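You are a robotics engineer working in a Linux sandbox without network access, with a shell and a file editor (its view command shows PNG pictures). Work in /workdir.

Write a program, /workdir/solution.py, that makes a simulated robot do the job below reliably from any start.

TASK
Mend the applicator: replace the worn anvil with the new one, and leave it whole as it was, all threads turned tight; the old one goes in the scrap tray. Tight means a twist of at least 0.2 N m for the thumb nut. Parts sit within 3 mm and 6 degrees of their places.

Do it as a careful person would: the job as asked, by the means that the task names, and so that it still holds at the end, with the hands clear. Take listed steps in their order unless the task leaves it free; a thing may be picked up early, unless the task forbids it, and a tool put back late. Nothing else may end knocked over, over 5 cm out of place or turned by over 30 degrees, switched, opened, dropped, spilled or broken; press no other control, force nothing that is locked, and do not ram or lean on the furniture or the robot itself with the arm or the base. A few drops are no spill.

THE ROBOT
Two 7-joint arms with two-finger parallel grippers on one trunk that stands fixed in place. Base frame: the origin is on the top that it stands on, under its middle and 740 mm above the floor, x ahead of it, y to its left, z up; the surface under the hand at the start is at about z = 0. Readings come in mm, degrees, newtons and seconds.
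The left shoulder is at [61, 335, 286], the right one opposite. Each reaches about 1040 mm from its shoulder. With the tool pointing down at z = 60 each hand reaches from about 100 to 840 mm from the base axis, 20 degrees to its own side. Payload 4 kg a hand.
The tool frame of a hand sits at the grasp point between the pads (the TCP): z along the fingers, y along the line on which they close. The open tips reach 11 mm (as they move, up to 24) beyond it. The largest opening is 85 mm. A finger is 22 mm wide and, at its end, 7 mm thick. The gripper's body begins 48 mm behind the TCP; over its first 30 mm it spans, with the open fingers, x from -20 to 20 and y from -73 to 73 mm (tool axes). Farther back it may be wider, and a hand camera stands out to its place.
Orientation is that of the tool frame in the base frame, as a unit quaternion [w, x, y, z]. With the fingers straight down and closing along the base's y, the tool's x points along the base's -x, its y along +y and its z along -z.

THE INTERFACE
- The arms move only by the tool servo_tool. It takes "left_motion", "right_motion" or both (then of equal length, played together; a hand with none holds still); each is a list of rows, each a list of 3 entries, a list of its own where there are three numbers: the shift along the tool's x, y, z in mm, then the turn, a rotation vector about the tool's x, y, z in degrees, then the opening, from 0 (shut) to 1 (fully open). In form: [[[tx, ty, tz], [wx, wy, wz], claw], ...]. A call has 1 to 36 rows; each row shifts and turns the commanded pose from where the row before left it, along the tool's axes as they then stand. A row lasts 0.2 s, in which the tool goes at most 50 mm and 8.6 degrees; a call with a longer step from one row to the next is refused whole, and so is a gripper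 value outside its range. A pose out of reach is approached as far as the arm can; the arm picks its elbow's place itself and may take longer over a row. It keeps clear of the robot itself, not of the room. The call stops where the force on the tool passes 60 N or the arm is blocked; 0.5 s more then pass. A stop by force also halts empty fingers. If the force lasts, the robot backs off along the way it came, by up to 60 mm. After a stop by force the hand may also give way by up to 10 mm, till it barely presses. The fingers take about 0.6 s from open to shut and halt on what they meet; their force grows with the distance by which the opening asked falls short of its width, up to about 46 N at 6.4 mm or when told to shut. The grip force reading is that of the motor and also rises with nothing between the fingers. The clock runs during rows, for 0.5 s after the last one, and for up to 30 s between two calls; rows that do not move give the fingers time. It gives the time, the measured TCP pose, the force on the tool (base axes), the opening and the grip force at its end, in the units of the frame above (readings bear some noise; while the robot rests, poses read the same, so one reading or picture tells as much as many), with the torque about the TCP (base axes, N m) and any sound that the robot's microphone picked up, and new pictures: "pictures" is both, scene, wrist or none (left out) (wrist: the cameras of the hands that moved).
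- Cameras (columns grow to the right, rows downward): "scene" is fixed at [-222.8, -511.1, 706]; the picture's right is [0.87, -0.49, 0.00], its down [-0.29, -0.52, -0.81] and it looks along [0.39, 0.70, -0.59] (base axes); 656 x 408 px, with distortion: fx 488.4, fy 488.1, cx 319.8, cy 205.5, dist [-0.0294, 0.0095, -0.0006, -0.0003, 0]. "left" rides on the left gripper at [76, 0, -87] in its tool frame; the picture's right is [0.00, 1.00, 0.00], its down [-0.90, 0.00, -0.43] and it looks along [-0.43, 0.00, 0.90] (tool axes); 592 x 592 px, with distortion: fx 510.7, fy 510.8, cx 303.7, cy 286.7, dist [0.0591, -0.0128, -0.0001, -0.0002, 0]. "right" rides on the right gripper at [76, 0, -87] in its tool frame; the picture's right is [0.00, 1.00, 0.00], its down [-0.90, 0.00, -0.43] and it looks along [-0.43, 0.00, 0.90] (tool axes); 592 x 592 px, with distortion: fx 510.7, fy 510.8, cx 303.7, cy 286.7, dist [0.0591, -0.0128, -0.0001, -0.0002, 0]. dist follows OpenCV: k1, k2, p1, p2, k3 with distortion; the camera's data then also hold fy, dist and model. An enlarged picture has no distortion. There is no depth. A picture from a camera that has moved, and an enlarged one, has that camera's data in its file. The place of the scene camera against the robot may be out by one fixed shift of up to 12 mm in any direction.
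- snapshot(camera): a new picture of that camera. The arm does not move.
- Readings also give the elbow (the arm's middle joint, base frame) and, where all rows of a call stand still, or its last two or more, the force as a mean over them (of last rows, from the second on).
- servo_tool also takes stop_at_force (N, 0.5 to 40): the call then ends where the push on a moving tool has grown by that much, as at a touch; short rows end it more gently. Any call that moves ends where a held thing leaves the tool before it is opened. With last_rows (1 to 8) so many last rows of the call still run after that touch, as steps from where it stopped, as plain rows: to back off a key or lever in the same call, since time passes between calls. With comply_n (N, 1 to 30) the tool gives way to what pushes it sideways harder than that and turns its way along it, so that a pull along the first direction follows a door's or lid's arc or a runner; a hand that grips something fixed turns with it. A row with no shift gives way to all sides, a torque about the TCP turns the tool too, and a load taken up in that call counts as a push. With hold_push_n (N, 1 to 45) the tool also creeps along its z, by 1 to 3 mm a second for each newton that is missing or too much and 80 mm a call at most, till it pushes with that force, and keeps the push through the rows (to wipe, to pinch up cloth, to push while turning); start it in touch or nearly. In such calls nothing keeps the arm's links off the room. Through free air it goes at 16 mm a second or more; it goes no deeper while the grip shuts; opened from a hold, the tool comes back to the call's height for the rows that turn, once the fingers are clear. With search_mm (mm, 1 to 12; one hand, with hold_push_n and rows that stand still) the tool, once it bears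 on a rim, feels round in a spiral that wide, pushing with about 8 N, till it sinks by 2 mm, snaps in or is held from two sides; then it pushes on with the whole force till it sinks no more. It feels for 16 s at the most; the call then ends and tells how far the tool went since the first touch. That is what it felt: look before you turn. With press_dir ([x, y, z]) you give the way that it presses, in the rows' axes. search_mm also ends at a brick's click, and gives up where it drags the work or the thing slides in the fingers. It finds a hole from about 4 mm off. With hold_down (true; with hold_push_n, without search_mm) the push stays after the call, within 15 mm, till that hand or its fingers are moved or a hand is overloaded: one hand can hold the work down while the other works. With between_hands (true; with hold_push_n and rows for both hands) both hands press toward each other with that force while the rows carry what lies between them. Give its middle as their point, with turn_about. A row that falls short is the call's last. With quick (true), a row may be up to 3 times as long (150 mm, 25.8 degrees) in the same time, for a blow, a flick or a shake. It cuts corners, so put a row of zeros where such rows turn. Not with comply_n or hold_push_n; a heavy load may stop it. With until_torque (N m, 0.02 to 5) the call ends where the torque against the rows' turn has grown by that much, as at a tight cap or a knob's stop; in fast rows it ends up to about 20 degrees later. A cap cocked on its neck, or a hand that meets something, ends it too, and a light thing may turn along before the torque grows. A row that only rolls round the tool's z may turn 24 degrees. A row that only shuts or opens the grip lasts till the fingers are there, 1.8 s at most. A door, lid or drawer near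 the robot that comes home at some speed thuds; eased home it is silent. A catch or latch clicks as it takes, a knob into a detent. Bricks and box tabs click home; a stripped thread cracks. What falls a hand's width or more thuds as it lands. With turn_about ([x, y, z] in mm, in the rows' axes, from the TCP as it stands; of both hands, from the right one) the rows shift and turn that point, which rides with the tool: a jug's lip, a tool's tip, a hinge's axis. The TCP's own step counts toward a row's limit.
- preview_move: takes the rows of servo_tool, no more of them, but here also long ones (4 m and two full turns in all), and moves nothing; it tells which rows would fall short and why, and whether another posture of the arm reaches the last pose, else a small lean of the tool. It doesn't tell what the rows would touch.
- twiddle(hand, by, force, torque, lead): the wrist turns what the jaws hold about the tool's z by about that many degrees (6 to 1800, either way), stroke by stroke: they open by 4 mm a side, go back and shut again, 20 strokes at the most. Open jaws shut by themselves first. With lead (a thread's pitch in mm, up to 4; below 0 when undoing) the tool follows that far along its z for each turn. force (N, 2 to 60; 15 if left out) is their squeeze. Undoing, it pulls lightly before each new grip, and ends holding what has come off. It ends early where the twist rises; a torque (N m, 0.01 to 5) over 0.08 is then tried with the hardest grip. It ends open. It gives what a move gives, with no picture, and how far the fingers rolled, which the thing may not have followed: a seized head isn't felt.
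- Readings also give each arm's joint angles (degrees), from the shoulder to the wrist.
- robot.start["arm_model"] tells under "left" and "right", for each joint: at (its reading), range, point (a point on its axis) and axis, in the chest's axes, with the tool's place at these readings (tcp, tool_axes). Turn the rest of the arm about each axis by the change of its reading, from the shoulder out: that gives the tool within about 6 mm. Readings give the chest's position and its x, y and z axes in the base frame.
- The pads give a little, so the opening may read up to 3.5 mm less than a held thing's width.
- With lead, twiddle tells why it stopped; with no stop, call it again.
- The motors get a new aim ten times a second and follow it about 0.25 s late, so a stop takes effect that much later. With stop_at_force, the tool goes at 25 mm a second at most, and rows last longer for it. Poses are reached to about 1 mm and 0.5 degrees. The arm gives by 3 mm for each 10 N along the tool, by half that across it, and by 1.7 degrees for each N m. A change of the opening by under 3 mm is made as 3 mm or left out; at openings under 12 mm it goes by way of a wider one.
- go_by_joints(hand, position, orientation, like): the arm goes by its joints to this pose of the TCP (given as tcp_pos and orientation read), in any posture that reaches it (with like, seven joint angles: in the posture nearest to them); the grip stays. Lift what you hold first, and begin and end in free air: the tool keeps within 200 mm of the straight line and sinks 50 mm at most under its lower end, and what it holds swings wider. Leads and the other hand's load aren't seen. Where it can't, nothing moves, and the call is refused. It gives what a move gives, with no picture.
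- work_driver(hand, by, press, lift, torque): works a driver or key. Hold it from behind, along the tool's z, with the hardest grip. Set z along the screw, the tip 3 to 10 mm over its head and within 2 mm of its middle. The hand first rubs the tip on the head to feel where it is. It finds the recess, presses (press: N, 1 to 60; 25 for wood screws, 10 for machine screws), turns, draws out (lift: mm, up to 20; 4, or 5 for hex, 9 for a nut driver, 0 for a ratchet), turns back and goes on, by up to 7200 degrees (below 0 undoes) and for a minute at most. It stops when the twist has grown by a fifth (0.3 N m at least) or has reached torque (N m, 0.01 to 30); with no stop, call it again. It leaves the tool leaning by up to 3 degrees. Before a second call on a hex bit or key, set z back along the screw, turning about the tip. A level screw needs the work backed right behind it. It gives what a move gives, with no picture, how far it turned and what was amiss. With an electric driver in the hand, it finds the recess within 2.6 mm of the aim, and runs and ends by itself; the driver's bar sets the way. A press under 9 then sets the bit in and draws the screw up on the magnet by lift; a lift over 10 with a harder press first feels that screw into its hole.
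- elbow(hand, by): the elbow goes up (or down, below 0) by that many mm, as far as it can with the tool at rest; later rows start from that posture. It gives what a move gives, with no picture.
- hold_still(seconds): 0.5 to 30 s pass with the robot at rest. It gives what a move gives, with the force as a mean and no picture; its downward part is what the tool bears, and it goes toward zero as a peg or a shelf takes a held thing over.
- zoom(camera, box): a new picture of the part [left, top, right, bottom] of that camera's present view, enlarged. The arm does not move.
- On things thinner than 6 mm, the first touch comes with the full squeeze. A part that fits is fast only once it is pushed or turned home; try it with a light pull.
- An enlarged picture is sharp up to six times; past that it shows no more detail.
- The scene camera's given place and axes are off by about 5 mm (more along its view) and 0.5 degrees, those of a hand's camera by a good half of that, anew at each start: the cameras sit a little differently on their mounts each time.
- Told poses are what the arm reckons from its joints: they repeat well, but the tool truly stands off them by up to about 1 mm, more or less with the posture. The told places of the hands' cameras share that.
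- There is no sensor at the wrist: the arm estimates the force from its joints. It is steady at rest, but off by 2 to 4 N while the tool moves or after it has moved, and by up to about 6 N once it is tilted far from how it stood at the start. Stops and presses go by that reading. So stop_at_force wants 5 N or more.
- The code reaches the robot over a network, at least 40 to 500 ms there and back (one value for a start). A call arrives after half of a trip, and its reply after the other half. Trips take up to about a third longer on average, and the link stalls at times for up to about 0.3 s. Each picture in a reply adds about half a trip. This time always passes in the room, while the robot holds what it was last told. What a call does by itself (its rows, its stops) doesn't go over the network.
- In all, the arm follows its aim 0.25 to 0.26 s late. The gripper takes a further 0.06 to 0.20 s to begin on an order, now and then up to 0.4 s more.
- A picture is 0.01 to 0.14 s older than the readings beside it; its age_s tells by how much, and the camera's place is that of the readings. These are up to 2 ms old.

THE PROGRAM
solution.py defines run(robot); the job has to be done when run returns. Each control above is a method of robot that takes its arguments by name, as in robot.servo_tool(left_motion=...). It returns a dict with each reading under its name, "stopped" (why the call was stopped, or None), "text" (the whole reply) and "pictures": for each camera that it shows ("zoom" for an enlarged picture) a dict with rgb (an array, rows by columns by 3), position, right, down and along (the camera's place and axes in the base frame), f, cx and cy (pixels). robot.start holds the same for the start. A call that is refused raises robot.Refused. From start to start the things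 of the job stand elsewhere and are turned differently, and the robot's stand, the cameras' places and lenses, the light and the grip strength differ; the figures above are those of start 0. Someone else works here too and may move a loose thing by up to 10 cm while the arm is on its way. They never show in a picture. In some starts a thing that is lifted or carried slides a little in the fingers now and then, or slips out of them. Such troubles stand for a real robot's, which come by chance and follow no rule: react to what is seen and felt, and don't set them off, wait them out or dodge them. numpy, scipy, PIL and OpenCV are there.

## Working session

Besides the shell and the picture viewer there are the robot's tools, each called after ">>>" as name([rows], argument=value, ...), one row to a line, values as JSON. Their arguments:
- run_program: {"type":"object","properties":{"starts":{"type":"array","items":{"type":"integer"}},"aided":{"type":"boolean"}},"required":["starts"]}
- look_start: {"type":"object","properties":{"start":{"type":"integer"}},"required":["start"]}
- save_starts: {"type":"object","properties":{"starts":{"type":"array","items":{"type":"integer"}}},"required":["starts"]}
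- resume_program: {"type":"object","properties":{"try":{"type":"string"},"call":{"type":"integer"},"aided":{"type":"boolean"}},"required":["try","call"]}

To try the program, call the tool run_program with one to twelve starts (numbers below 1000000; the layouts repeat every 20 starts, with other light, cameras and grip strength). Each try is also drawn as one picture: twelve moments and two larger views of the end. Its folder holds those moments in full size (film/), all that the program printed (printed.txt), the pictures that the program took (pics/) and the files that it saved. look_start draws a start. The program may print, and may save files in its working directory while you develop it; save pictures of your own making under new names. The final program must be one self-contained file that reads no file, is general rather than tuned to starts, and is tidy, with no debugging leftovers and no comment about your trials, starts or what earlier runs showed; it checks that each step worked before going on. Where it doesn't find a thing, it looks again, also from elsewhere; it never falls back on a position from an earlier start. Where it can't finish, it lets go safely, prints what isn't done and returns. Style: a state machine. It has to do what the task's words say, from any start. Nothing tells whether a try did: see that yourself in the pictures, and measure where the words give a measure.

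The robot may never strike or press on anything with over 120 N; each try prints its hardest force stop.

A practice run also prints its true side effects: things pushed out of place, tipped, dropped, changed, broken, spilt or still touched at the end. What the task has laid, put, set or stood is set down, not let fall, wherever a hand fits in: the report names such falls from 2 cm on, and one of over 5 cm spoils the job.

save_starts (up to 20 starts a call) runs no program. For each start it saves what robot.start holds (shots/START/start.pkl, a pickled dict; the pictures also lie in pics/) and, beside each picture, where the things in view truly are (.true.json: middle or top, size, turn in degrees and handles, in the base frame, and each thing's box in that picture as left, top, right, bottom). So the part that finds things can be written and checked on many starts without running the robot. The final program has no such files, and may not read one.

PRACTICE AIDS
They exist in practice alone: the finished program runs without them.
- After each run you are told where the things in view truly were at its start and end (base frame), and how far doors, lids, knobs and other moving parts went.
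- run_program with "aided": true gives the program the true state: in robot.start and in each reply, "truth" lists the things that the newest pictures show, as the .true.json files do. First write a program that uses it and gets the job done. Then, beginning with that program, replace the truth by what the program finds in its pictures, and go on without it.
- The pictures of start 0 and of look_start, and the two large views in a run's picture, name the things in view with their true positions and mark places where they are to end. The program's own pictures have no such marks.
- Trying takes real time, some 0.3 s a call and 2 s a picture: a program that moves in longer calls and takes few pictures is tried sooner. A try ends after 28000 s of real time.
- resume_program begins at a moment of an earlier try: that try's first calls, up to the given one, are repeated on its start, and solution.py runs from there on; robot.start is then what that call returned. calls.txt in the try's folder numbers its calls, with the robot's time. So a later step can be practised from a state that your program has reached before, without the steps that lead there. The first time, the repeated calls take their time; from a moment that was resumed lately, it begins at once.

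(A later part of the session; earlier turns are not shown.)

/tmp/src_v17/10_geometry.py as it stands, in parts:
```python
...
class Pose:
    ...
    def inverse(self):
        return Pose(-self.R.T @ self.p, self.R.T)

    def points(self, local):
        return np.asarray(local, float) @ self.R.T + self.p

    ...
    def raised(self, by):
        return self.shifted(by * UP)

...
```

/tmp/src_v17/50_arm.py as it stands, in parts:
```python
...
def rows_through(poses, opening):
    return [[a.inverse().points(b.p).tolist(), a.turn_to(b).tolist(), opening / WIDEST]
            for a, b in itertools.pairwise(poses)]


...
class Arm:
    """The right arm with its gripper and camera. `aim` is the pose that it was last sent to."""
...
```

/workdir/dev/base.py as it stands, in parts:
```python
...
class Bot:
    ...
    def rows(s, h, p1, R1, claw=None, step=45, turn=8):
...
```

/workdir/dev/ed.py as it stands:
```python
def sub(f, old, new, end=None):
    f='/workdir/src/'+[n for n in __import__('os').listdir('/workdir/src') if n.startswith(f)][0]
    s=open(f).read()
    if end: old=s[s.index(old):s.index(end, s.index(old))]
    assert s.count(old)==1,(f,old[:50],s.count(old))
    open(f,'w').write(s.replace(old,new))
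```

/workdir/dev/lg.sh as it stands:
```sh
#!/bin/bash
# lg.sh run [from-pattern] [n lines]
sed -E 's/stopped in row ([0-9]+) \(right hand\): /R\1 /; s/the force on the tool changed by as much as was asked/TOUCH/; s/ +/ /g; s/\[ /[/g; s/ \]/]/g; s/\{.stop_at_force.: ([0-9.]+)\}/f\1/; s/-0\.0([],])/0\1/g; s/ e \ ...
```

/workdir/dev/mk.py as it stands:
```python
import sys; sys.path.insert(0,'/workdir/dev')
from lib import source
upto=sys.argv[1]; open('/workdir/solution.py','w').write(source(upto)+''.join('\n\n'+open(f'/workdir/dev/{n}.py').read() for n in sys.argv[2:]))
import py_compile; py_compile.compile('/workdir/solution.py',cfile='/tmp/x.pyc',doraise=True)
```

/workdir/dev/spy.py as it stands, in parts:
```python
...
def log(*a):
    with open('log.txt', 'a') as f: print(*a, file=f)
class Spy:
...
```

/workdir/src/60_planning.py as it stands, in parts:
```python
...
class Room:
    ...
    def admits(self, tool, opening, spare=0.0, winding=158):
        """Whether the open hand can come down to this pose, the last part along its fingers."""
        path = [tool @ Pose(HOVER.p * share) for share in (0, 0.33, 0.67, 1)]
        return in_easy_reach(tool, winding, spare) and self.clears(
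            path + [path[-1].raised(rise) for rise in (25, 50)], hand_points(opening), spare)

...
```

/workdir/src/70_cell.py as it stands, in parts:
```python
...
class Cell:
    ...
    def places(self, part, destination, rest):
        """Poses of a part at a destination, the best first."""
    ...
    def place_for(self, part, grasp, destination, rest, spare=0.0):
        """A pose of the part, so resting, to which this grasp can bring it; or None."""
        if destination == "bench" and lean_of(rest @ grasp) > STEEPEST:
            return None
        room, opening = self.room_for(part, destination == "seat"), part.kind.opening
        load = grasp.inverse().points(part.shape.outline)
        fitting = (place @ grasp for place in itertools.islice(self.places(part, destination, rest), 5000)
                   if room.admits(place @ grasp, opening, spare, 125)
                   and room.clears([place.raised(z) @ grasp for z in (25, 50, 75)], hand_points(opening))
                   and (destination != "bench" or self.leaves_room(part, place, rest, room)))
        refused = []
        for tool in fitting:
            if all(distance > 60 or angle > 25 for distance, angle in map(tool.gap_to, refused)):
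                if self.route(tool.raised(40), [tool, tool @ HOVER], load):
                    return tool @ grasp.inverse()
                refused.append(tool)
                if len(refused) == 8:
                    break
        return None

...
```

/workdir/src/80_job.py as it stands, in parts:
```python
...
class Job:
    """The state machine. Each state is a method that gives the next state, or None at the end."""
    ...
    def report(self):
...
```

```bash
cd /workdir/dev && export OMP_NUM_THREADS=1; python - <<'EOF'
from ed import sub
sub('70','''        load = grasp.inverse().points(part.shape.outline)
        fitting = (place @ grasp for place in itertools.islice(self.places(part, destination, rest), 5000)
                   if room.admits(place @ grasp, opening, spare, 125)''','''        load, early = grasp.inverse().points(part.shape.outline), 0 if spare > 0 else 3
        fitting = (place @ grasp for place in itertools.islice(self.places(part, destination, rest), 5000)
                   if room.admits(place.raised(early) @ grasp, opening, spare, 125)''')
sub('70','''        """A pose of the part, so resting, to which this grasp can bring it; or None."""''','''        """A pose of the part, so resting, to which this grasp can bring it; or None.
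        With no room to spare, the finger tips may touch down a little before the part does."""''')
EOF
cat > x_drop.py <<'EOF'
# ---- dev only: lets parts go in mid-carry, to test the recovery
DROPPED, RNG, NOW = set(), np.random.default_rng(), {}
MOST_SETBACKS = 45
_carry, _send, _recover = Job.carry, Arm.send, Job.recover
def carry(job):
    key = job.part.name, job.destination
    NOW['drop'] = key not in DROPPED and RNG.random() < P_DROP; DROPPED.add(key); NOW['job'] = job
    try: return _carry(job)
    finally: NOW['drop'] = False
def send(arm, rows, **stops):
    if NOW.get('drop') and len(rows) > 5:
        NOW['drop'] = False; k = int(RNG.integers(1, len(rows) - 2)); o = (NOW['job'].part.kind.width + 10) / 85
        _send(arm, rows[:k] + [[a, b, o] for a, b, _ in rows[k:k + 3]]); _send(arm, rows_through([arm.aim, arm.aim], 0))
        log(f'!! DROP {NOW["job"].part.name} at row {k} of {len(rows)}'); return 'dropped on purpose'
    return _send(arm, rows, **stops)
Job.carry, Arm.send = carry, send
def run(robot):
    job = Job(Spy(robot)); state, last = job.prepare, []
    while state:
        try: state = state()
        except (Setback, robot.Refused) as trouble:
            print(f"{state.__name__}: {trouble}"); last.append((state.__name__, str(trouble), job.part and job.part.name))
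            if len(last) > 45 or len(last) > 2 and len(set(last[-3:])) == 1: return job.report()
            state = job.recover
P_DROP = 0.6
EOF
cd .. && python dev/mk.py 99 spy dbg x_drop
```

```text
(no output)
```

>>> run_program(starts=[60,61,62,63,64,66,68,69,71,73,76,78], aided=true)

```text
start 60: the program ran to its end; ended at 736 s after 428 calls; force stops 0; side effects: none; picture: runs/022_start60/film.png
truly, at the start (base frame, mm): new anvil middle [56.0, 75.0, 22.0], turned -68.0 degrees; anvil keeper middle [168.0, 200.0, 45.0], turned -90.0 degrees; terminal guide middle [168.0, 200.0, 54.0], turned -90.0 degrees; applicator ram middle [197.0, 200.0, 92.0], turned -90.0 degrees; thumb nut middle [168.0, 254.0, 68.0], turned -90.0 degrees; thumb nut middle [168.0, 146.0, 68.0], turned -90.0 degrees; worn anvil middle [168.0, 200.0, 50.0], turned -90.0 degrees; scrap tray top [170.0, -120.0, 6.0], turned -90.0 degrees; leaflet middle [485.0, 89.0, 133.0], turned -81.0 degrees; applicator frame middle [190.0, 200.0, 53.0], turned -90.0 degrees; scrap tray middle [170.0, -120.0, 20.0], turned -90.0 degrees
truly, at the end (base frame, mm): new anvil middle [168.0, 200.0, 50.0], turned 90.0 degrees; anvil keeper middle [168.0, 199.0, 45.0], turned -90.0 degrees; terminal guide middle [426.0, -214.0, 4.0], turned -152.0 degrees; applicator ram middle [370.0, -160.0, 32.0], turned -118.0 degrees; thumb nut middle [346.0, -224.0, 11.0], turned -17.0 degrees; thumb nut middle [314.0, -90.0, 11.0], turned -54.0 degrees; worn anvil middle [171.0, -120.0, 28.0], turned 90.0 degrees; scrap tray top [170.0, -120.0, 6.0], turned -90.0 degrees; scrap tray middle [170.0, -120.0, 20.0], turned -90.0 degrees; leaflet middle [485.0, 89.0, 133.0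], turned -81.0 degrees
carry: dropped on purpose
carry: dropped on purpose
carry: dropped on purpose
carry: dropped on purpose
plan: no grasp of the guide has room
plan: no grasp of the guide has room
plan: no grasp of the guide has room
Not done: the guide is not fitted; the far nut is not fitted; the near nut is not fitted; the ram is not fitted.

start 61: the program ran to its end; ended at 229 s after 153 calls; force stops 0; side effects: ap ram is still touched; picture: runs/022_start61/film.png
truly, at the start (base frame, mm): new anvil middle [193.0, 40.0, 22.0], turned -22.0 degrees; anvil keeper middle [168.0, 200.0, 45.0], turned -90.0 degrees; terminal guide middle [168.0, 200.0, 54.0], turned -90.0 degrees; applicator ram middle [197.0, 200.0, 92.0], turned -90.0 degrees; thumb nut middle [168.0, 254.0, 68.0], turned -90.0 degrees; thumb nut middle [168.0, 146.0, 68.0], turned -90.0 degrees; worn anvil middle [168.0, 200.0, 50.0], turned -90.0 degrees; scrap tray top [170.0, -120.0, 6.0], turned -90.0 degrees; leaflet middle [449.0, 239.0, 133.0], turned -103.0 degrees; applicator frame middle [190.0, 200.0, 53.0], turned -90.0 degrees; scrap tray middle [170.0, -120.0, 20.0], turned -90.0 degrees
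truly, at the end (base frame, mm): new anvil middle [193.0, 40.0, 22.0], turned -22.0 degrees; anvil keeper middle [168.0, 200.0, 45.0], turned -90.0 degrees; terminal guide middle [168.0, 200.0, 54.0], turned -90.0 degrees; applicator ram middle [534.0, -111.0, 39.0], turned -7.0 degrees; thumb nut middle [168.0, 254.0, 68.0], turned -90.0 degrees; thumb nut middle [168.0, 146.0, 68.0], turned -90.0 degrees; worn anvil middle [168.0, 200.0, 50.0], turned -90.0 degrees; scrap tray top [170.0, -120.0, 6.0], turned -90.0 degrees; scrap tray middle [170.0, -120.0, 20.0], turned -90.0 degrees; leaflet middle [449.0, 239.0, 133.0], turned -103.0 degrees; applicator frame middle [190.0, 200.0, 53.0], turned -90.0 degrees
carry: dropped on purpose
lift: the ram is not to be seen in the hand
set_down: the ram met something above the bench
set_down: the ram met something above the bench
set_down: the ram met something above the bench
Not done: the worn anvil is not in the scrap tray; the new anvil is not fitted; the ram is not fitted.

start 62: the program ran to its end; ended at 651 s after 374 calls; force stops 0; side effects: none; picture: runs/022_start62/film.png
truly, at the start (base frame, mm): new anvil middle [45.0, 119.0, 22.0], turned 90.0 degrees; anvil keeper middle [168.0, 200.0, 45.0], turned -90.0 degrees; terminal guide middle [168.0, 200.0, 54.0], turned -90.0 degrees; applicator ram middle [197.0, 200.0, 92.0], turned -90.0 degrees; thumb nut middle [168.0, 254.0, 68.0], turned -90.0 degrees; thumb nut middle [168.0, 146.0, 68.0], turned -90.0 degrees; worn anvil middle [168.0, 200.0, 50.0], turned -90.0 degrees; scrap tray top [170.0, -120.0, 6.0], turned -90.0 degrees; leaflet middle [457.0, 202.0, 133.0], turned -81.0 degrees; applicator frame middle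 [190.0, 200.0, 53.0], turned -90.0 degrees; scrap tray middle [170.0, -120.0, 20.0], turned -90.0 degrees
truly, at the end (base frame, mm): new anvil middle [45.0, 119.0, 22.0], turned 90.0 degrees; anvil keeper middle [181.0, 184.0, 56.0], turned -88.0 degrees; terminal guide middle [294.0, -42.0, 4.0], turned -116.0 degrees; applicator ram middle [374.0, -164.0, 32.0], turned 163.0 degrees; worn anvil middle [168.0, 200.0, 50.0], turned -90.0 degrees; scrap tray top [170.0, -120.0, 6.0], turned -90.0 degrees; applicator frame middle [190.0, 200.0, 53.0], turned -90.0 degrees; leaflet middle [457.0, 202.0, 133.0], turned -81.0 degrees; scrap tray middle [170.0, -120.0, 20.0], turned -90.0 degrees
carry: dropped on purpose
carry: dropped on purpose
lift: stopped in row 5 (right hand): the held thing left the tool; the commanded pose is now the measured one
carry: dropped on purpose
carry: dropped on purpose
plan: no grasp of the keeper has room
plan: no grasp of the keeper has room
plan: no grasp of the keeper has room
Not done: the worn anvil is not in the scrap tray; the new anvil is not fitted; the keeper is not fitted; the guide is not fitted; the far nut is not fitted; the near nut is not fitted; the ram is not fitted.

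start 63: the program ran to its end; ended at 286 s after 202 calls; force stops 0; side effects: none; picture: runs/022_start63/film.png
truly, at the start (base frame, mm): new anvil middle [98.0, -27.0, 22.0], turned -104.0 degrees; anvil keeper middle [118.0, 150.0, 45.0], turned -90.0 degrees; terminal guide middle [118.0, 150.0, 54.0], turned -90.0 degrees; applicator ram middle [147.0, 150.0, 92.0], turned -90.0 degrees; thumb nut middle [118.0, 204.0, 68.0], turned -90.0 degrees; thumb nut middle [118.0, 96.0, 68.0], turned -90.0 degrees; worn anvil middle [118.0, 150.0, 50.0], turned -90.0 degrees; scrap tray top [120.0, -170.0, 6.0], turned -90.0 degrees; leaflet middle [348.0, 21.0, 133.0], turned -97.0 degrees; applicator frame middle [140.0, 150.0, 53.0], turned -90.0 degrees; scrap tray middle [120.0, -170.0, 20.0], turned -90.0 degrees
truly, at the end (base frame, mm): new anvil middle [98.0, -27.0, 22.0], turned -104.0 degrees; anvil keeper middle [118.0, 150.0, 45.0], turned -90.0 degrees; terminal guide middle [118.0, 150.0, 54.0], turned -90.0 degrees; applicator ram middle [275.0, 121.0, 36.0], turned -179.0 degrees; thumb nut middle [118.0, 204.0, 68.0], turned -90.0 degrees; thumb nut middle [118.0, 96.0, 68.0], turned -90.0 degrees; worn anvil middle [118.0, 150.0, 50.0], turned -90.0 degrees; scrap tray top [120.0, -170.0, 6.0], turned -90.0 degrees; applicator frame middle [140.0, 150.0, 53.0], turned -90.0 degrees; leaflet middle [362.0, 21.0, 133.0], turned -97.0 degrees
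carry: dropped on purpose
search: the ram is not to be found
search: the ram is not to be found
search: the ram is not to be found
Not done: the worn anvil is not in the scrap tray; the new anvil is not fitted; the ram is not fitted.

start 64: the program ran to its end; ended at 229 s after 117 calls; force stops 0; side effects: none; picture: runs/022_start64/film.png
truly, at the start (base frame, mm): new anvil middle [122.0, 26.0, 22.0], turned -82.0 degrees; anvil keeper middle [168.0, 200.0, 45.0], turned -90.0 degrees; terminal guide middle [168.0, 200.0, 54.0], turned -90.0 degrees; applicator ram middle [197.0, 200.0, 92.0], turned -90.0 degrees; thumb nut middle [168.0, 254.0, 68.0], turned -90.0 degrees; thumb nut middle [168.0, 146.0, 68.0], turned -90.0 degrees; worn anvil middle [168.0, 200.0, 50.0], turned -90.0 degrees; scrap tray top [170.0, -120.0, 6.0], turned -90.0 degrees; leaflet middle [445.0, 296.0, 133.0], turned -95.0 degrees; applicator frame middle [190.0, 200.0, 53.0], turned -90.0 degrees; scrap tray middle [170.0, -120.0, 20.0], turned -90.0 degrees
truly, at the end (base frame, mm): new anvil middle [122.0, 26.0, 22.0], turned -82.0 degrees; anvil keeper middle [168.0, 200.0, 45.0], turned -90.0 degrees; terminal guide middle [168.0, 200.0, 54.0], turned -90.0 degrees; applicator ram middle [270.0, -43.0, 17.0], turned -107.0 degrees; thumb nut middle [168.0, 254.0, 68.0], turned -90.0 degrees; thumb nut middle [168.0, 146.0, 68.0], turned -90.0 degrees; worn anvil middle [168.0, 200.0, 50.0], turned -90.0 degrees; scrap tray top [166.0, -128.0, 6.0], turned -92.0 degrees; scrap tray middle [166.0, -128.0, 20.0], turned -92.0 degrees; applicator frame middle [190.0, 200.0, 53.0], turned -90.0 degrees; leaflet middle [445.0, 296.0, 133.0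], turned -95.0 degrees
carry: dropped on purpose
plan: no grasp of the ram has room
plan: no grasp of the ram has room
plan: no grasp of the ram has room
Not done: the worn anvil is not in the scrap tray; the new anvil is not fitted; the ram is not fitted.

start 66: the program ran to its end; ended at 680 s after 322 calls; force stops 0; side effects: none; picture: runs/022_start66/film.png
truly, at the start (base frame, mm): new anvil middle [107.0, 6.0, 22.0], turned 17.0 degrees; anvil keeper middle [118.0, 150.0, 45.0], turned -90.0 degrees; terminal guide middle [118.0, 150.0, 54.0], turned -90.0 degrees; applicator ram middle [147.0, 150.0, 92.0], turned -90.0 degrees; thumb nut middle [118.0, 204.0, 68.0], turned -90.0 degrees; thumb nut middle [118.0, 96.0, 68.0], turned -90.0 degrees; worn anvil middle [118.0, 150.0, 50.0], turned -90.0 degrees; scrap tray top [120.0, -170.0, 6.0], turned -90.0 degrees; leaflet middle [444.0, 212.0, 133.0], turned -99.0 degrees; applicator frame middle [140.0, 150.0, 53.0], turned -90.0 degrees; scrap tray middle [120.0, -170.0, 20.0], turned -90.0 degrees
truly, at the end (base frame, mm): new anvil middle [107.0, 6.0, 22.0], turned 17.0 degrees; anvil keeper middle [118.0, 150.0, 45.0], turned -90.0 degrees; terminal guide middle [118.0, 150.0, 54.0], turned -90.0 degrees; applicator ram middle [364.0, -157.0, 17.0], turned 136.0 degrees; thumb nut middle [118.0, 204.0, 68.0], turned -90.0 degrees; thumb nut middle [118.0, 96.0, 68.0], turned -90.0 degrees; worn anvil middle [118.0, 150.0, 50.0], turned -90.0 degrees; scrap tray top [120.0, -170.0, 6.0], turned -90.0 degrees; scrap tray middle [120.0, -170.0, 20.0], turned -90.0 degrees; leaflet middle [444.0, 212.0, 133.0], turned -99.0 degrees
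carry: dropped on purpose
carry: stopped in row 6 (right hand): the held thing left the tool; the commanded pose is now the measured one
lift: stopped in row 9 (right hand): the held thing left the tool; the commanded pose is now the measured one
lift: the fingers closed to 37 mm on the ram
lift: the fingers closed to 36 mm on the ram
lift: the ram is not to be seen in the hand
release: the ram is not where it was put
approach: the ram is not where it was
approach: the ram is not where it was
approach: the ram is not where it was
Not done: the worn anvil is not in the scrap tray; the new anvil is not fitted; the ram is not fitted.

start 68: the program ran to its end; ended at 493 s after 248 calls; force stops 0; side effects: ap nut0 is still touched; picture: runs/022_start68/film.png
truly, at the start (base frame, mm): new anvil middle [88.0, 181.0, 22.0], turned -76.0 degrees; anvil keeper middle [168.0, 200.0, 45.0], turned -90.0 degrees; terminal guide middle [168.0, 200.0, 54.0], turned -90.0 degrees; applicator ram middle [197.0, 200.0, 92.0], turned -90.0 degrees; thumb nut middle [168.0, 254.0, 68.0], turned -90.0 degrees; thumb nut middle [168.0, 146.0, 68.0], turned -90.0 degrees; worn anvil middle [168.0, 200.0, 50.0], turned -90.0 degrees; leaflet middle [413.0, 109.0, 133.0], turned -94.0 degrees; applicator frame middle [190.0, 200.0, 53.0], turned -90.0 degrees; scrap tray middle [170.0, -120.0, 20.0], turned -90.0 degrees
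truly, at the end (base frame, mm): new anvil middle [88.0, 181.0, 22.0], turned -76.0 degrees; anvil keeper middle [168.0, 200.0, 45.0], turned -90.0 degrees; terminal guide middle [168.0, 200.0, 54.0], turned -90.0 degrees; applicator ram middle [375.0, -196.0, 32.0], turned 75.0 degrees; thumb nut middle [533.0, -240.0, 85.0], turned 165.0 degrees; thumb nut middle [330.0, -255.0, 11.0], turned -66.0 degrees; worn anvil middle [168.0, 200.0, 50.0], turned -90.0 degrees; leaflet middle [413.0, 109.0, 133.0], turned -94.0 degrees; scrap tray middle [170.0, -120.0, 20.0], turned -90.0 degrees
carry: dropped on purpose
carry: row 7 steps farther than a row can; nothing moved
carry: row 6 steps farther than a row can; nothing moved
carry: row 6 steps farther than a row can; nothing moved
carry: row 6 steps farther than a row can; nothing moved
Not done: the worn anvil is not in the scrap tray; the new anvil is not fitted; the far nut is not fitted; the near nut is not fitted; the ram is not fitted.

start 69: the program ran to its end; ended at 237 s after 124 calls; force stops 0; side effects: ap ram is still touched; picture: runs/022_start69/film.png
truly, at the start (base frame, mm): new anvil middle [62.0, 157.0, 22.0], turned -43.0 degrees; anvil keeper middle [168.0, 200.0, 45.0], turned -90.0 degrees; terminal guide middle [168.0, 200.0, 54.0], turned -90.0 degrees; applicator ram middle [197.0, 200.0, 92.0], turned -90.0 degrees; thumb nut middle [168.0, 254.0, 68.0], turned -90.0 degrees; thumb nut middle [168.0, 146.0, 68.0], turned -90.0 degrees; worn anvil middle [168.0, 200.0, 50.0], turned -90.0 degrees; scrap tray top [170.0, -120.0, 6.0], turned -90.0 degrees; leaflet middle [494.0, 332.0, 133.0], turned -98.0 degrees; applicator frame middle [190.0,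 200.0, 53.0], turned -90.0 degrees; scrap tray middle [170.0, -120.0, 20.0], turned -90.0 degrees
truly, at the end (base frame, mm): new anvil middle [62.0, 157.0, 22.0], turned -43.0 degrees; anvil keeper middle [168.0, 200.0, 45.0], turned -90.0 degrees; terminal guide middle [168.0, 200.0, 54.0], turned -90.0 degrees; applicator ram middle [382.0, -145.0, 115.0], turned 51.0 degrees; thumb nut middle [168.0, 254.0, 68.0], turned -90.0 degrees; thumb nut middle [168.0, 146.0, 68.0], turned -90.0 degrees; worn anvil middle [168.0, 200.0, 50.0], turned -90.0 degrees; scrap tray top [170.0, -120.0, 6.0], turned -90.0 degrees; scrap tray middle [170.0, -120.0, 20.0], turned -90.0 degrees; applicator frame middle [190.0, 200.0, 53.0], turned -90.0 degrees
carry: dropped on purpose
carry: stopped in row 17 (right hand): the arm was blocked (upper arm on something outside); the commanded pose is now the measured one
recover: stopped in row 3 (right hand): the arm was blocked (upper arm on something outside); the commanded pose is now the measured one
recover: stopped in row 2 (right hand): the arm was blocked (upper arm on something outside); the commanded pose is now the measured one
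carry: stopped in row 3 (right hand): the arm was blocked (upper arm on something outside); the commanded pose is now the measured one
carry: stopped in row 3 (right hand): the arm was blocked (upper arm on something outside); the commanded pose is now the measured one
carry: stopped in row 3 (right hand): the arm was blocked (upper arm on something outside); the commanded pose is now the measured one
Not done: the worn anvil is not in the scrap tray; the new anvil is not fitted; the ram is not fitted.

start 71: the program ran to its end; ended at 721 s after 357 calls; force stops 0; side effects: none; picture: runs/022_start71/film.png
truly, at the start (base frame, mm): new anvil middle [73.0, 79.0, 22.0], turned -69.0 degrees; anvil keeper middle [168.0, 150.0, 45.0], turned -90.0 degrees; terminal guide middle [168.0, 150.0, 54.0], turned -90.0 degrees; applicator ram middle [197.0, 150.0, 92.0], turned -90.0 degrees; thumb nut middle [168.0, 204.0, 68.0], turned -90.0 degrees; thumb nut middle [168.0, 96.0, 68.0], turned -90.0 degrees; worn anvil middle [168.0, 150.0, 50.0], turned -90.0 degrees; scrap tray top [170.0, -170.0, 6.0], turned -90.0 degrees; leaflet middle [393.0, 187.0, 133.0], turned -93.0 degrees; applicator frame middle [190.0, 150.0, 53.0], turned -90.0 degrees; scrap tray middle [170.0, -170.0, 20.0], turned -90.0 degrees
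truly, at the end (base frame, mm): new anvil middle [22.0, 122.0, 7.0], turned -85.0 degrees; terminal guide middle [331.0, -255.0, 4.0], turned -60.0 degrees; applicator ram middle [392.0, -194.0, 32.0], turned -121.0 degrees; thumb nut middle [316.0, -135.0, 11.0], turned -79.0 degrees; thumb nut middle [171.0, 2.0, 11.0], turned -24.0 degrees; worn anvil middle [170.0, -157.0, 28.0], turned 120.0 degrees; scrap tray top [170.0, -170.0, 6.0], turned -90.0 degrees; applicator frame middle [190.0, 150.0, 53.0], turned -90.0 degrees; scrap tray middle [170.0, -170.0, 20.0], turned -90.0 degrees; leaflet middle [394.0, 187.0, 133.0], turned -93.0 degrees
carry: dropped on purpose
carry: dropped on purpose
carry: dropped on purpose
carry: dropped on purpose
approach: the new anvil is not where it was
approach: the new anvil is not where it was
approach: the new anvil is not where it was
Not done: the new anvil is not fitted; the keeper is not fitted; the guide is not fitted; the far nut is not fitted; the near nut is not fitted; the ram is not fitted.

start 73: the program ran to its end; ended at 437 s after 196 calls; force stops 0; side effects: none; picture: runs/022_start73/film.png
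truly, at the start (base frame, mm): new anvil middle [38.0, 177.0, 22.0], turned 73.0 degrees; anvil keeper middle [118.0, 150.0, 45.0], turned -90.0 degrees; terminal guide middle [118.0, 150.0, 54.0], turned -90.0 degrees; applicator ram middle [147.0, 150.0, 92.0], turned -90.0 degrees; thumb nut middle [118.0, 96.0, 68.0], turned -90.0 degrees; scrap tray top [120.0, -170.0, 6.0], turned -90.0 degrees; leaflet middle [390.0, 65.0, 133.0], turned -104.0 degrees; applicator frame middle [140.0, 150.0, 53.0], turned -90.0 degrees; scrap tray middle [120.0, -170.0, 20.0], turned -90.0 degrees
truly, at the end (base frame, mm): new anvil middle [38.0, 177.0, 22.0], turned 73.0 degrees; anvil keeper middle [118.0, 150.0, 45.0], turned -90.0 degrees; terminal guide middle [118.0, 150.0, 54.0], turned -90.0 degrees; thumb nut middle [118.0, 96.0, 68.0], turned -90.0 degrees; worn anvil middle [118.0, 150.0, 50.0], turned -90.0 degrees; scrap tray top [120.0, -170.0, 6.0], turned -90.0 degrees; leaflet middle [399.0, 68.0, 133.0], turned -105.0 degrees; applicator frame middle [140.0, 150.0, 53.0], turned -90.0 degrees; scrap tray middle [120.0, -170.0, 20.0], turned -90.0 degrees
carry: dropped on purpose
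search: the ram is not to be found
search: the ram is not to be found
search: the ram is not to be found
Not done: the worn anvil is not in the scrap tray; the new anvil is not fitted; the ram is not fitted.

start 76: the program ran to its end; ended at 580 s after 333 calls; force stops 0; side effects: ap anvil is still touched; picture: runs/022_start76/film.png
truly, at the start (base frame, mm): new anvil middle [128.0, -3.0, 22.0], turned 9.0 degrees; anvil keeper middle [168.0, 150.0, 45.0], turned -90.0 degrees; terminal guide middle [168.0, 150.0, 54.0], turned -90.0 degrees; applicator ram middle [197.0, 150.0, 92.0], turned -90.0 degrees; thumb nut middle [168.0, 204.0, 68.0], turned -90.0 degrees; thumb nut middle [168.0, 96.0, 68.0], turned -90.0 degrees; worn anvil middle [168.0, 150.0, 50.0], turned -90.0 degrees; scrap tray top [170.0, -170.0, 6.0], turned -90.0 degrees; leaflet middle [452.0, 204.0, 133.0], turned -83.0 degrees; applicator frame middle [190.0, 150.0, 53.0], turned -90.0 degrees; scrap tray middle [170.0, -170.0, 20.0], turned -90.0 degrees
truly, at the end (base frame, mm): new anvil middle [451.0, -288.0, 22.0], turned -90.0 degrees; anvil keeper middle [466.0, -167.0, 5.0], turned -90.0 degrees; terminal guide middle [345.0, -38.0, 4.0], turned -89.0 degrees; applicator ram middle [364.0, -159.0, 32.0], turned -121.0 degrees; thumb nut middle [297.0, 48.0, 11.0], turned -9.0 degrees; thumb nut middle [346.0, -225.0, 11.0], turned -73.0 degrees; worn anvil middle [171.0, -157.0, 28.0], turned -60.0 degrees; scrap tray top [170.0, -170.0, 6.0], turned -90.0 degrees; scrap tray middle [170.0, -170.0, 20.0], turned -90.0 degrees
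carry: dropped on purpose
carry: stopped in row 12 (right hand): the held thing left the tool; the commanded pose is now the measured one
carry: dropped on purpose
carry: dropped on purpose
lift: the new anvil is not to be seen in the hand
set_down: the new anvil met something above the bench
set_down: the new anvil met something above the bench
set_down: the new anvil met something above the bench
Not done: the new anvil is not fitted; the keeper is not fitted; the guide is not fitted; the far nut is not fitted; the near nut is not fitted; the ram is not fitted.

start 78: the program ran to its end; ended at 391 s after 226 calls; force stops 0; side effects: ap ram is still touched; picture: runs/022_start78/film.png
truly, at the start (base frame, mm): new anvil middle [90.0, 79.0, 22.0], turned -12.0 degrees; anvil keeper middle [168.0, 200.0, 45.0], turned -90.0 degrees; terminal guide middle [168.0, 200.0, 54.0], turned -90.0 degrees; applicator ram middle [197.0, 200.0, 92.0], turned -90.0 degrees; thumb nut middle [168.0, 254.0, 68.0], turned -90.0 degrees; thumb nut middle [168.0, 146.0, 68.0], turned -90.0 degrees; worn anvil middle [168.0, 200.0, 50.0], turned -90.0 degrees; scrap tray top [170.0, -120.0, 6.0], turned -90.0 degrees; leaflet middle [380.0, 329.0, 133.0], turned -85.0 degrees; applicator frame middle [190.0, 200.0, 53.0], turned -90.0 degrees; scrap tray middle [170.0, -120.0, 20.0], turned -90.0 degrees
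truly, at the end (base frame, mm): new anvil middle [90.0, 79.0, 22.0], turned -12.0 degrees; anvil keeper middle [168.0, 200.0, 45.0], turned -90.0 degrees; terminal guide middle [168.0, 200.0, 54.0], turned -90.0 degrees; applicator ram middle [327.0, -141.0, 107.0], turned -175.0 degrees; thumb nut middle [168.0, 254.0, 68.0], turned -90.0 degrees; thumb nut middle [168.0, 146.0, 68.0], turned -90.0 degrees; worn anvil middle [168.0, 200.0, 50.0], turned -90.0 degrees; scrap tray top [170.0, -120.0, 6.0], turned -90.0 degrees; scrap tray middle [170.0, -120.0, 20.0], turned -90.0 degrees; applicator frame middle [190.0, 200.0, 53.0], turned -90.0 degrees
carry: dropped on purpose
lift: the ram is not to be seen in the hand
release: the ram is not where it was put
lift: the ram is not to be seen in the hand
release: the ram is not where it was put
lift: the ram is not to be seen in the hand
carry: row 2 steps farther than a row can; nothing moved
carry: row 2 steps farther than a row can; nothing moved
carry: row 2 steps farther than a row can; nothing moved
Not done: the worn anvil is not in the scrap tray; the new anvil is not fitted; the ram is not fitted.
```

```bash
cd /workdir; for s in 61 78; do echo "#### $s"; W=150 dev/lg.sh 022_start$s "!! DROP" 400 | grep -v "agree\|zoom\|preview" | awk '/== search/{s=1} /== choose/{s=0} {if(!s || /== search/ || /sup 0\.[4-9]/) print}' | head -62; done
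```

```text
#### 61
!! DROP ram at row 6 of 15
!! SETBACK carry dropped on purpose
== recover ram -> bench (call 73, real 264)
 TRUE [197.0, 200.0, 153.0] 0.0 0 mine [196.9 198.9 151.8]
 #74 t93 servo1 [341.3 -115.9 203.7 -14. -23.3 -117.3] F [-0.4 0. -0.6] Tz 0.01 w 0.0 37.7 j [65 14 5 120 34 52 -19] 
 #75 t94 servo1 [341.3 -115.9 203.6 -14. -23.3 -117.3] F [-0.4 0. -0.5] Tz 0.03 w 0.0 37.3 j [65 14 5 120 34 52 -19] 
== search ram -> bench (call 75, real 267)
 fit RAM sup 0.53 moved [2.48, 1.43, -0.66] [-0.01, -0.03, -2.66] -> [332.1 -56.7 12.] yaw -50.66 tilt [-44.1 -36.2]
 fit RAM sup 0.56 moved [2.55, 0.85, -1.45] [-2.57, -1.82, -2.94] -> [332.3 -57.7 12.1] yaw -50.93 tilt [-44.5 -35.7]
 fit RAM sup 0.56 moved [2.56, 0.85, 2.08] [-2.59, -1.83, -2.94] -> [332.3 -57.7 12.1] yaw -50.93 tilt [-44.5 -35.7]
 fit RAM sup 0.55 moved [-2.83, -4.43, -8.77] [-28.2, 11.62, 0.61] -> [332.4 -57.2 12.7] yaw -50.77 tilt [-44.4 -36.]
 fit RAM sup 0.57 moved [2.71, 0.84, -3.71] [37.91, 6.22, -6.23] -> [332.5 -57.7 12.] yaw -50.90 tilt [-44.5 -35.7]
== choose ram -> bench (call 88, real 362)
 TRUE [283.0, -70.0, 17.0] -20.0 84 mine [283.3 -69.5 16.]
== plan ram -> bench (call 88, real 362)
 TRUE [283.0, -70.0, 17.0] -20.0 84 mine [283.3 -69.5 16.]
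== approach ram -> bench (call 90, real 412)
 TRUE [283.0, -70.0, 17.0] -20.0 84 mine [283.3 -69.5 16.]
 #92 t145 servo11 [273.2 -109.3 81.1 8.6 13.5 -141.4] F [-0.4 -1.2 0.2] Tz 0.01 w 38.4 0.0 j [35 27 5 126 -28 37 32] 
 fit RAM sup 0.47 moved [-0.89, -0.59, 0.05] [-0.01, -0.02, -1.2] -> [331.4 -58.3 12.1] yaw -51.86 tilt [-44.9 -35.2]
== take ram -> bench (call 93, real 421)
 TRUE [283.0, -70.0, 17.0] -20.0 84 mine [282.4 -70.1 16.]
 #94 t147 servo3 [268.1 -107.9 64.7 8.8 13.3 -142.4] F [0.5 -1.3 3.1] Tz 0.05 w 38.4 0.1 j [34 29 3 128 -30 33 33] 
 #95 t148 servo6 f12 [261.8 -104.3 37.6 8.7 13.3 -142.5] F [-0.3 -0.9 2.4] Tz 0.14 w 38.4 0.0 j [33 34 0 129 -33 28 36] 
== lift ram -> bench (call 95, real 425)
 TRUE [283.0, -70.0, 17.0] -20.0 84 mine [282.4 -70.1 16.]
 #96 t150 servo1 [261.9 -104.2 37.8 8.6 13.1 -142.5] F [0.3 0. 1.4] Tz 0.11 w 17.5 50.0 j [34 34 1 129 -33 28 35] 
 #97 t152 servo9 f15 [272.1 -110.4 80.4 8.4 13.1 -142.5] F [-0.8 0.4 -5.4] Tz -0.04 w 17.1 49.6 j [35 27 5 127 -28 37 30] 
 fit RAM sup 0.53 moved [0.65, -0.44, -0.48] [-0.45, 1.34, 0.44] -> [342.1 -65.2 56.] yaw -52.65 tilt [-45.5 -34.6]
 fit RAM sup 0.55 moved [0.88, -0.33, -0.9] [-0.87, 1.4, 0.3] -> [342.4 -65.1 56.6] yaw -52.50 tilt [-45.4 -34.7]
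== carry ram -> bench (call 98, real 439)
 TRUE [293.0, -76.0, 59.0] -24.0 84 mine [292.9 -76.3 58.9]
 #101 t157 servo16 [407.5 -188.9 63.8 -12.9 9.7 -59.9] F [0.6 -0.8 -3.3] Tz 0.06 w 17.1 49.5 j [26 39 -2 105 10 52 85] 
== set_down ram -> bench (call 101, real 457)
 TRUE [293.0, -76.0, 59.0] -24.0 84 mine [292.9 -76.3 58.9]
 fit RAM sup 0.50 moved [0.15, 0.1, -0.14] [-0.22, -0.2, -0.22] -> [370.3 -114. 37.9] yaw 30.57 tilt [29. -49.2]
 fit RAM sup 0.53 moved [0.51, 0.24, -0.82] [-0.74, -0.78, -0.35] -> [370.1 -113.5 38.3] yaw 30.90 tilt [29.2 -49.]
 #103 t158 servo2 [406.6 -190.2 63.5 -13.2 11.2 -60.5] F [-2.4 0.4 -4.1] Tz 0.15 w 17.1 49.9 j [27 40 -1 103 9 53 86] 
 #104 t160 servo6 f8 [407.2 -190.3 37.7 -12.8 11.3 -60.5] F [1.7 0.3 -1.1] Tz 0.08 w 17.1 50.0 j [26 42 -1 104 9 50 86] R6 TOUCH; the commanded pose n
== release ram -> bench (call 104, real 473)
 TRUE [376.0, -164.0, 42.0] 51.0 83 mine [375.5 -164.1 41.8]
 #105 t161 servo1 [406.4 -190.4 38. -13.1 11. -60.6] F [0.8 -1. 1.9] Tz 0.08 w 37.6 0.1 j [27 42 0 104 9 49 85] 
 #106 t162 servo4 [415.1 -179.8 81.1 -13.1 11. -60.6] F [0. -1.4 0.7] Tz -0.06 w 37.6 0.2 j [27 39 -2 100 9 57 86] 
 fit RAM sup 0.48 moved [-1.32, 0.06, 0.08] [0.01, -0.01, -0.09] -> [369. -114.7 12.7] yaw 29.91 tilt [28.5 -49.5]
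== choose ram -> bench (call 107, real 480)
 TRUE [375.0, -165.0, 17.0] 61.0 84 mine [373.7 -164.9 16.7]
== plan ram -> bench (call 107, real 480)
 TRUE [375.0, -165.0, 17.0] 61.0 84 mine [373.7 -164.9 16.7]
== approach ram -> bench (call 109, real 482)
 TRUE [375.0, -165.0, 17.0] 61.0 84 mine [373.7 -164.9 16.7]
 #111 t169 servo29 [439. -204.5 70.4 9.8 36.5 -249.5] F [0.4 -0.4 3.] Tz -0.05 w 37.6 0.1 j [28 59 38 81 -37 92 -50] 
 #112 t171 elbow0 {'by': 300} [439.2 -204.6 70.8 9.8 36.5 -249.5] F [0. -0.9 1.6] Tz -0.05 w 37.6 0.1 j [17 55 18 80 -25 85 -61] 
 TEXT right hand out of reach, approached as far as the arm can: row 1
 fit RAM sup 0.29 moved [-0.56, 0.89, -0.72] [0.02, -0.02, 1.1] -> [367.5 -113.9 12.] yaw 31.01 tilt [29.4 -48.9]
== take ram -> bench (call 113, real 500)
 TRUE [375.0, -165.0, 17.0] 61.0 84 mine [373.1 -164. 16.]
 #114 t172 servo3 [429.1 -198.9 56. 9.2 36.7 -248.5] F [0.3 0.5 3.1] Tz 0.15 w 37.6 0.1 j [18 55 17 82 -25 83 -60] 
 #115 t174 servo6 f12 [412.3 -194.8 34.1 9.2 36.7 -248.5] F [-0.2 0.4 3.4] Tz 0.08 w 37.6 0.0 j [19 56 17 86 -26 78 -59] 
== lift ram -> bench (call 115, real 508)
 TRUE [375.0, -165.0, 17.0] 61.0 84 mine [373.1 -164. 16.]
 #116 t175 servo1 [411.8 -195.9 35.4 9. 37. -248.2] F [-0.5 -2. 5.5] Tz 0.36 w 17.9 50.2 j [19 56 17 86 -26 79 -59] 
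 #117 t178 servo10 f15 [438.9 -202.2 69.5 9.1 36.6 -248.4] F [1.5 0.6 -4.1] Tz 0.08 w 17.1 49.6 j [18 55 17 80 -24 85 -61] 
#### 78
!! DROP ram at row 1 of 15
!! SETBACK carry dropped on purpose
== recover ram -> bench (call 73, real 374)
 TRUE [197.0, 200.0, 153.0] 0.0 1 mine [196.8 198.5 152.1]
 #74 t119 servo1 [256.8 81.1 213.1 -5.3 -8.7 -99.6] F [-0.6 -0.1 -0.3] Tz -0.02 w 0.0 37.6 j [71 26 0 91 11 65 5] 
 #75 t120 servo1 [256.8 81.1 213.1 -5.3 -8.7 -99.6] F [-0.6 -0.1 -0.3] Tz -0.01 w 0.0 38.3 j [71 26 0 91 11 65 5] 
== search ram -> bench (call 75, real 379)
 fit RAM sup 0.49 moved [3.05, 0.55, -0.31] [0.02, -0.04, 5.43] -> [-33.8 174.7 9.9] yaw 17.53 tilt [54.4 17.1]
 fit RAM sup 0.51 moved [3.58, 0.7, -0.71] [0.52, -1.28, 5.62] -> [-32.7 175. 8.5] yaw 18.97 tilt [54.2 17.2]
 fit RAM sup 0.51 moved [3.56, 0.69, -0.03] [1.79, -6.09, 5.6] -> [-32.7 175. 8.6] yaw 18.94 tilt [54.2 17.2]
== choose ram -> bench (call 100, real 518)
 TRUE [9.0, 189.0, 36.0] 18.0 83 mine [7.7 187.7 35.7]
== plan ram -> bench (call 100, real 518)
 TRUE [9.0, 189.0, 36.0] 18.0 83 mine [7.7 187.7 35.7]
== approach ram -> bench (call 108, real 572)
 TRUE [9.0, 189.0, 36.0] 18.0 83 mine [7.7 187.7 35.7]
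 #110 t192 servo8 [39.3 198. 94.1 2. -5.6 17.6] F [-0.8 -1.7 -1.] Tz -0.02 w 38.4 0.1 j [85 43 -17 88 22 52 86] 
 fit RAM sup 0.54 moved [0.64, 0.33, -0.02] [-0.01, -0.01, 0.12] -> [-33.1 174.9 9.9] yaw 17.52 tilt [54.3 17.2]
== take ram -> bench (call 111, real 579)
 TRUE [9.0, 189.0, 36.0] 18.0 83 mine [8.4 188.1 35.6]
 #112 t194 servo3 [42.5 198.3 78.3 2. -5.6 17.6] F [0. -0.8 -0.4] Tz 0.02 w 38.4 0.1 j [85 44 -16 89 23 50 85] 
 #113 t196 servo6 f12 [46. 199.4 50.1 2. -5.6 17.6] F [-0.3 -0.9 0.7] Tz 0.07 w 38.4 0.1 j [85 47 -16 90 24 46 84] 
== lift ram -> bench (call 113, real 585)
 TRUE [9.0, 189.0, 36.0] 18.0 83 mine [8.4 188.1 35.6]
 #114 t197 servo1 [45.5 200.1 50.2 1.9 -5.6 17.6] F [0.5 -0.5 -0.6] Tz 0.12 w 18.0 49.4 j [85 47 -16 89 24 46 84] 
 #115 t199 servo9 f15 [41.2 199. 95.1 1.8 -5.7 17.6] F [-0.2 -1.5 -6.2] Tz -0.09 w 18.0 49.7 j [85 43 -18 87 23 52 86] 
 fit RAM sup 0.59 moved [-0.1, -0.07, 0.26] [0.12, -0.66, -0.07] -> [-37. 174.2 54.6] yaw 16.82 tilt [54.2 17.3]
 fit RAM sup 0.59 moved [-0.45, -0.05, 0.1] [0.03, -1.66, -0.16] -> [-36.2 174.4 54.] yaw 17.64 tilt [54.1 17.3]
== carry ram -> bench (call 116, real 593)
 TRUE [5.0, 188.0, 81.0] 18.0 83 mine [4.3 187.4 80.7]
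 #119 t204 servo17 [407.7 -185.1 75.6 -2.6 -4.8 -30.] F [0.1 0.2 -6.6] Tz 0.10 w 18.0 49.8 j [25 29 -1 121 11 28 114] 
== set_down ram -> bench (call 119, real 603)
 TRUE [5.0, 188.0, 81.0] 18.0 83 mine [4.3 187.4 80.7]
 fit RAM sup 0.57 moved [-0.03, -0.02, 0.1] [0.08, -0.26, 0.05] -> [336.8 -144.7 35.7] yaw -31.31 tilt [49.3 -28.5]
 fit RAM sup 0.58 moved [-0.04, -0.02, 0.03] [0.11, -0.39, 0.07] -> [336.9 -144.8 35.6] yaw -31.55 tilt [49.3 -28.5]
 #121 t205 servo2 [408.7 -184.1 75.7 -2.5 -4.5 -29.9] F [0.6 -1. -7.] Tz 0.05 w 18.0 49.9 j [25 29 -1 121 11 28 114] 
 #122 t207 servo6 f8 [408.7 -184. 49.9 -2.4 -4.5 -30.] F [-2.9 -1.1 -5.7] Tz 0.04 w 18.0 50.1 j [25 32 -1 122 12 23 114] R6 TOUCH; the commanded pose 
== release ram -> bench (call 122, real 611)
 TRUE [375.0, -166.0, 62.0] -30.0 84 mine [374.4 -166.4 61.6]
 #123 t208 servo1 [408.8 -183.7 49.9 -2.4 -4.5 -30.] F [-1.3 -0.9 -1.] Tz -0.04 w 38.0 0.1 j [25 32 -1 122 12 23 113] 
 #124 t210 servo4 [405. -181.6 94.4 -2.4 -4.4 -30.] F [-0.9 0.2 -2.] Tz -0.02 w 38.0 0.0 j [24 26 -3 120 11 31 114] 
 fit RAM sup 0.57 moved [0.29, 0.21, -0.17] [-0.01, -0.01, 0.0] -> [337.6 -143. 10.1] yaw -30.01 tilt [49.3 -28.5]
== choose ram -> bench (call 125, real 615)
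 TRUE [376.0, -164.0, 36.0] -30.0 83 mine [375.3 -164.8 35.8]
== plan ram -> bench (call 125, real 615)
 TRUE [376.0, -164.0, 36.0] -30.0 83 mine [375.3 -164.8 35.8]
== approach ram -> bench (call 127, real 617)
 TRUE [376.0, -164.0, 36.0] -30.0 83 mine [375.3 -164.8 35.8]
 #129 t214 servo15 [462.8 -197. 64.1 13.3 57.1 -48.6] F [-1.1 0.7 -0.1] Tz 0.09 w 38.0 0.1 j [3 74 -8 50 -13 111 124] 
 fit RAM sup 0.44 moved [-0.3, 0.1, -0.2] [-0.04, -0.01, -0.34] -> [337.4 -142.7 9.9] yaw -30.57 tilt [49.2 -28.8]
== take ram -> bench (call 130, real 625)
 TRUE [376.0, -164.0, 36.0] -30.0 83 mine [375. -164.7 35.6]
 #131 t216 servo3 [448.4 -193.8 55.7 13.4 57. -48.6] F [1. -1.4 0.5] Tz -0.12 w 38.0 0.0 j [4 73 -8 55 -12 107 124] 
 #132 t218 servo6 f12 [424.7 -187.9 40.8 13.4 57. -48.6] F [0. -1.2 -0.8] Tz -0.09 w 38.0 0.1 j [4 72 -8 62 -12 102 125] 
== lift ram -> bench (call 132, real 629)
 TRUE [376.0, -164.0, 36.0] -30.0 83 mine [375. -164.7 35.6]
 #133 t219 servo1 [424.8 -188.1 40.8 13.9 57. -49.1] F [-0.3 -2.3 -0.4] Tz -0.16 w 18.0 49.2 j [4 72 -8 62 -13 101 125] 
 #134 t222 servo10 f15 [463.2 -197.4 63.9 13.5 56.9 -49.3] F [-0.2 -0.1 -4.1] Tz -0.01 w 18.0 49.8 j [3 74 -8 50 -12 111 123] 
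 fit RAM sup 0.18 moved [-1.32, -0.36, 0.32] [-0.02, 0.42, 0.9] -> [375.4 -152.4 32.] yaw -39.76 tilt [48.7 -29.5]
 fit RAM sup 0.30 moved [-9.8, 0.26, 3.85] [0.06, -11.43, 0.77] -> [377.4 -163.7 16.8] yaw -32.06 tilt [49.9 -23.1]
!! SETBACK lift the ram is not to be seen in the hand
== recover ram -> bench (call 135, real 637)
```

```bash
cd /workdir; ls; wc -l src/*.py; ls runs | tail -30
```

```text
dev
pics
runs
shots
solution.py
src
start0
    7 src/00_head.py
  194 src/10_geometry.py
  248 src/20_pictures.py
   94 src/30_shapes.py
  170 src/40_search.py
  185 src/50_arm.py
  164 src/60_planning.py
  311 src/70_cell.py
  289 src/80_job.py
 1662 total
016_start56
016_start59
017_start55
018_start55
019_start55
020_start40
020_start42
020_start43
020_start45
020_start46
020_start47
020_start50
020_start53
020_start54
020_start56
020_start57
020_start59
021_start42
022_start60
022_start61
022_start62
022_start63
022_start64
022_start66
022_start68
022_start69
022_start71
022_start73
022_start76
022_start78
```

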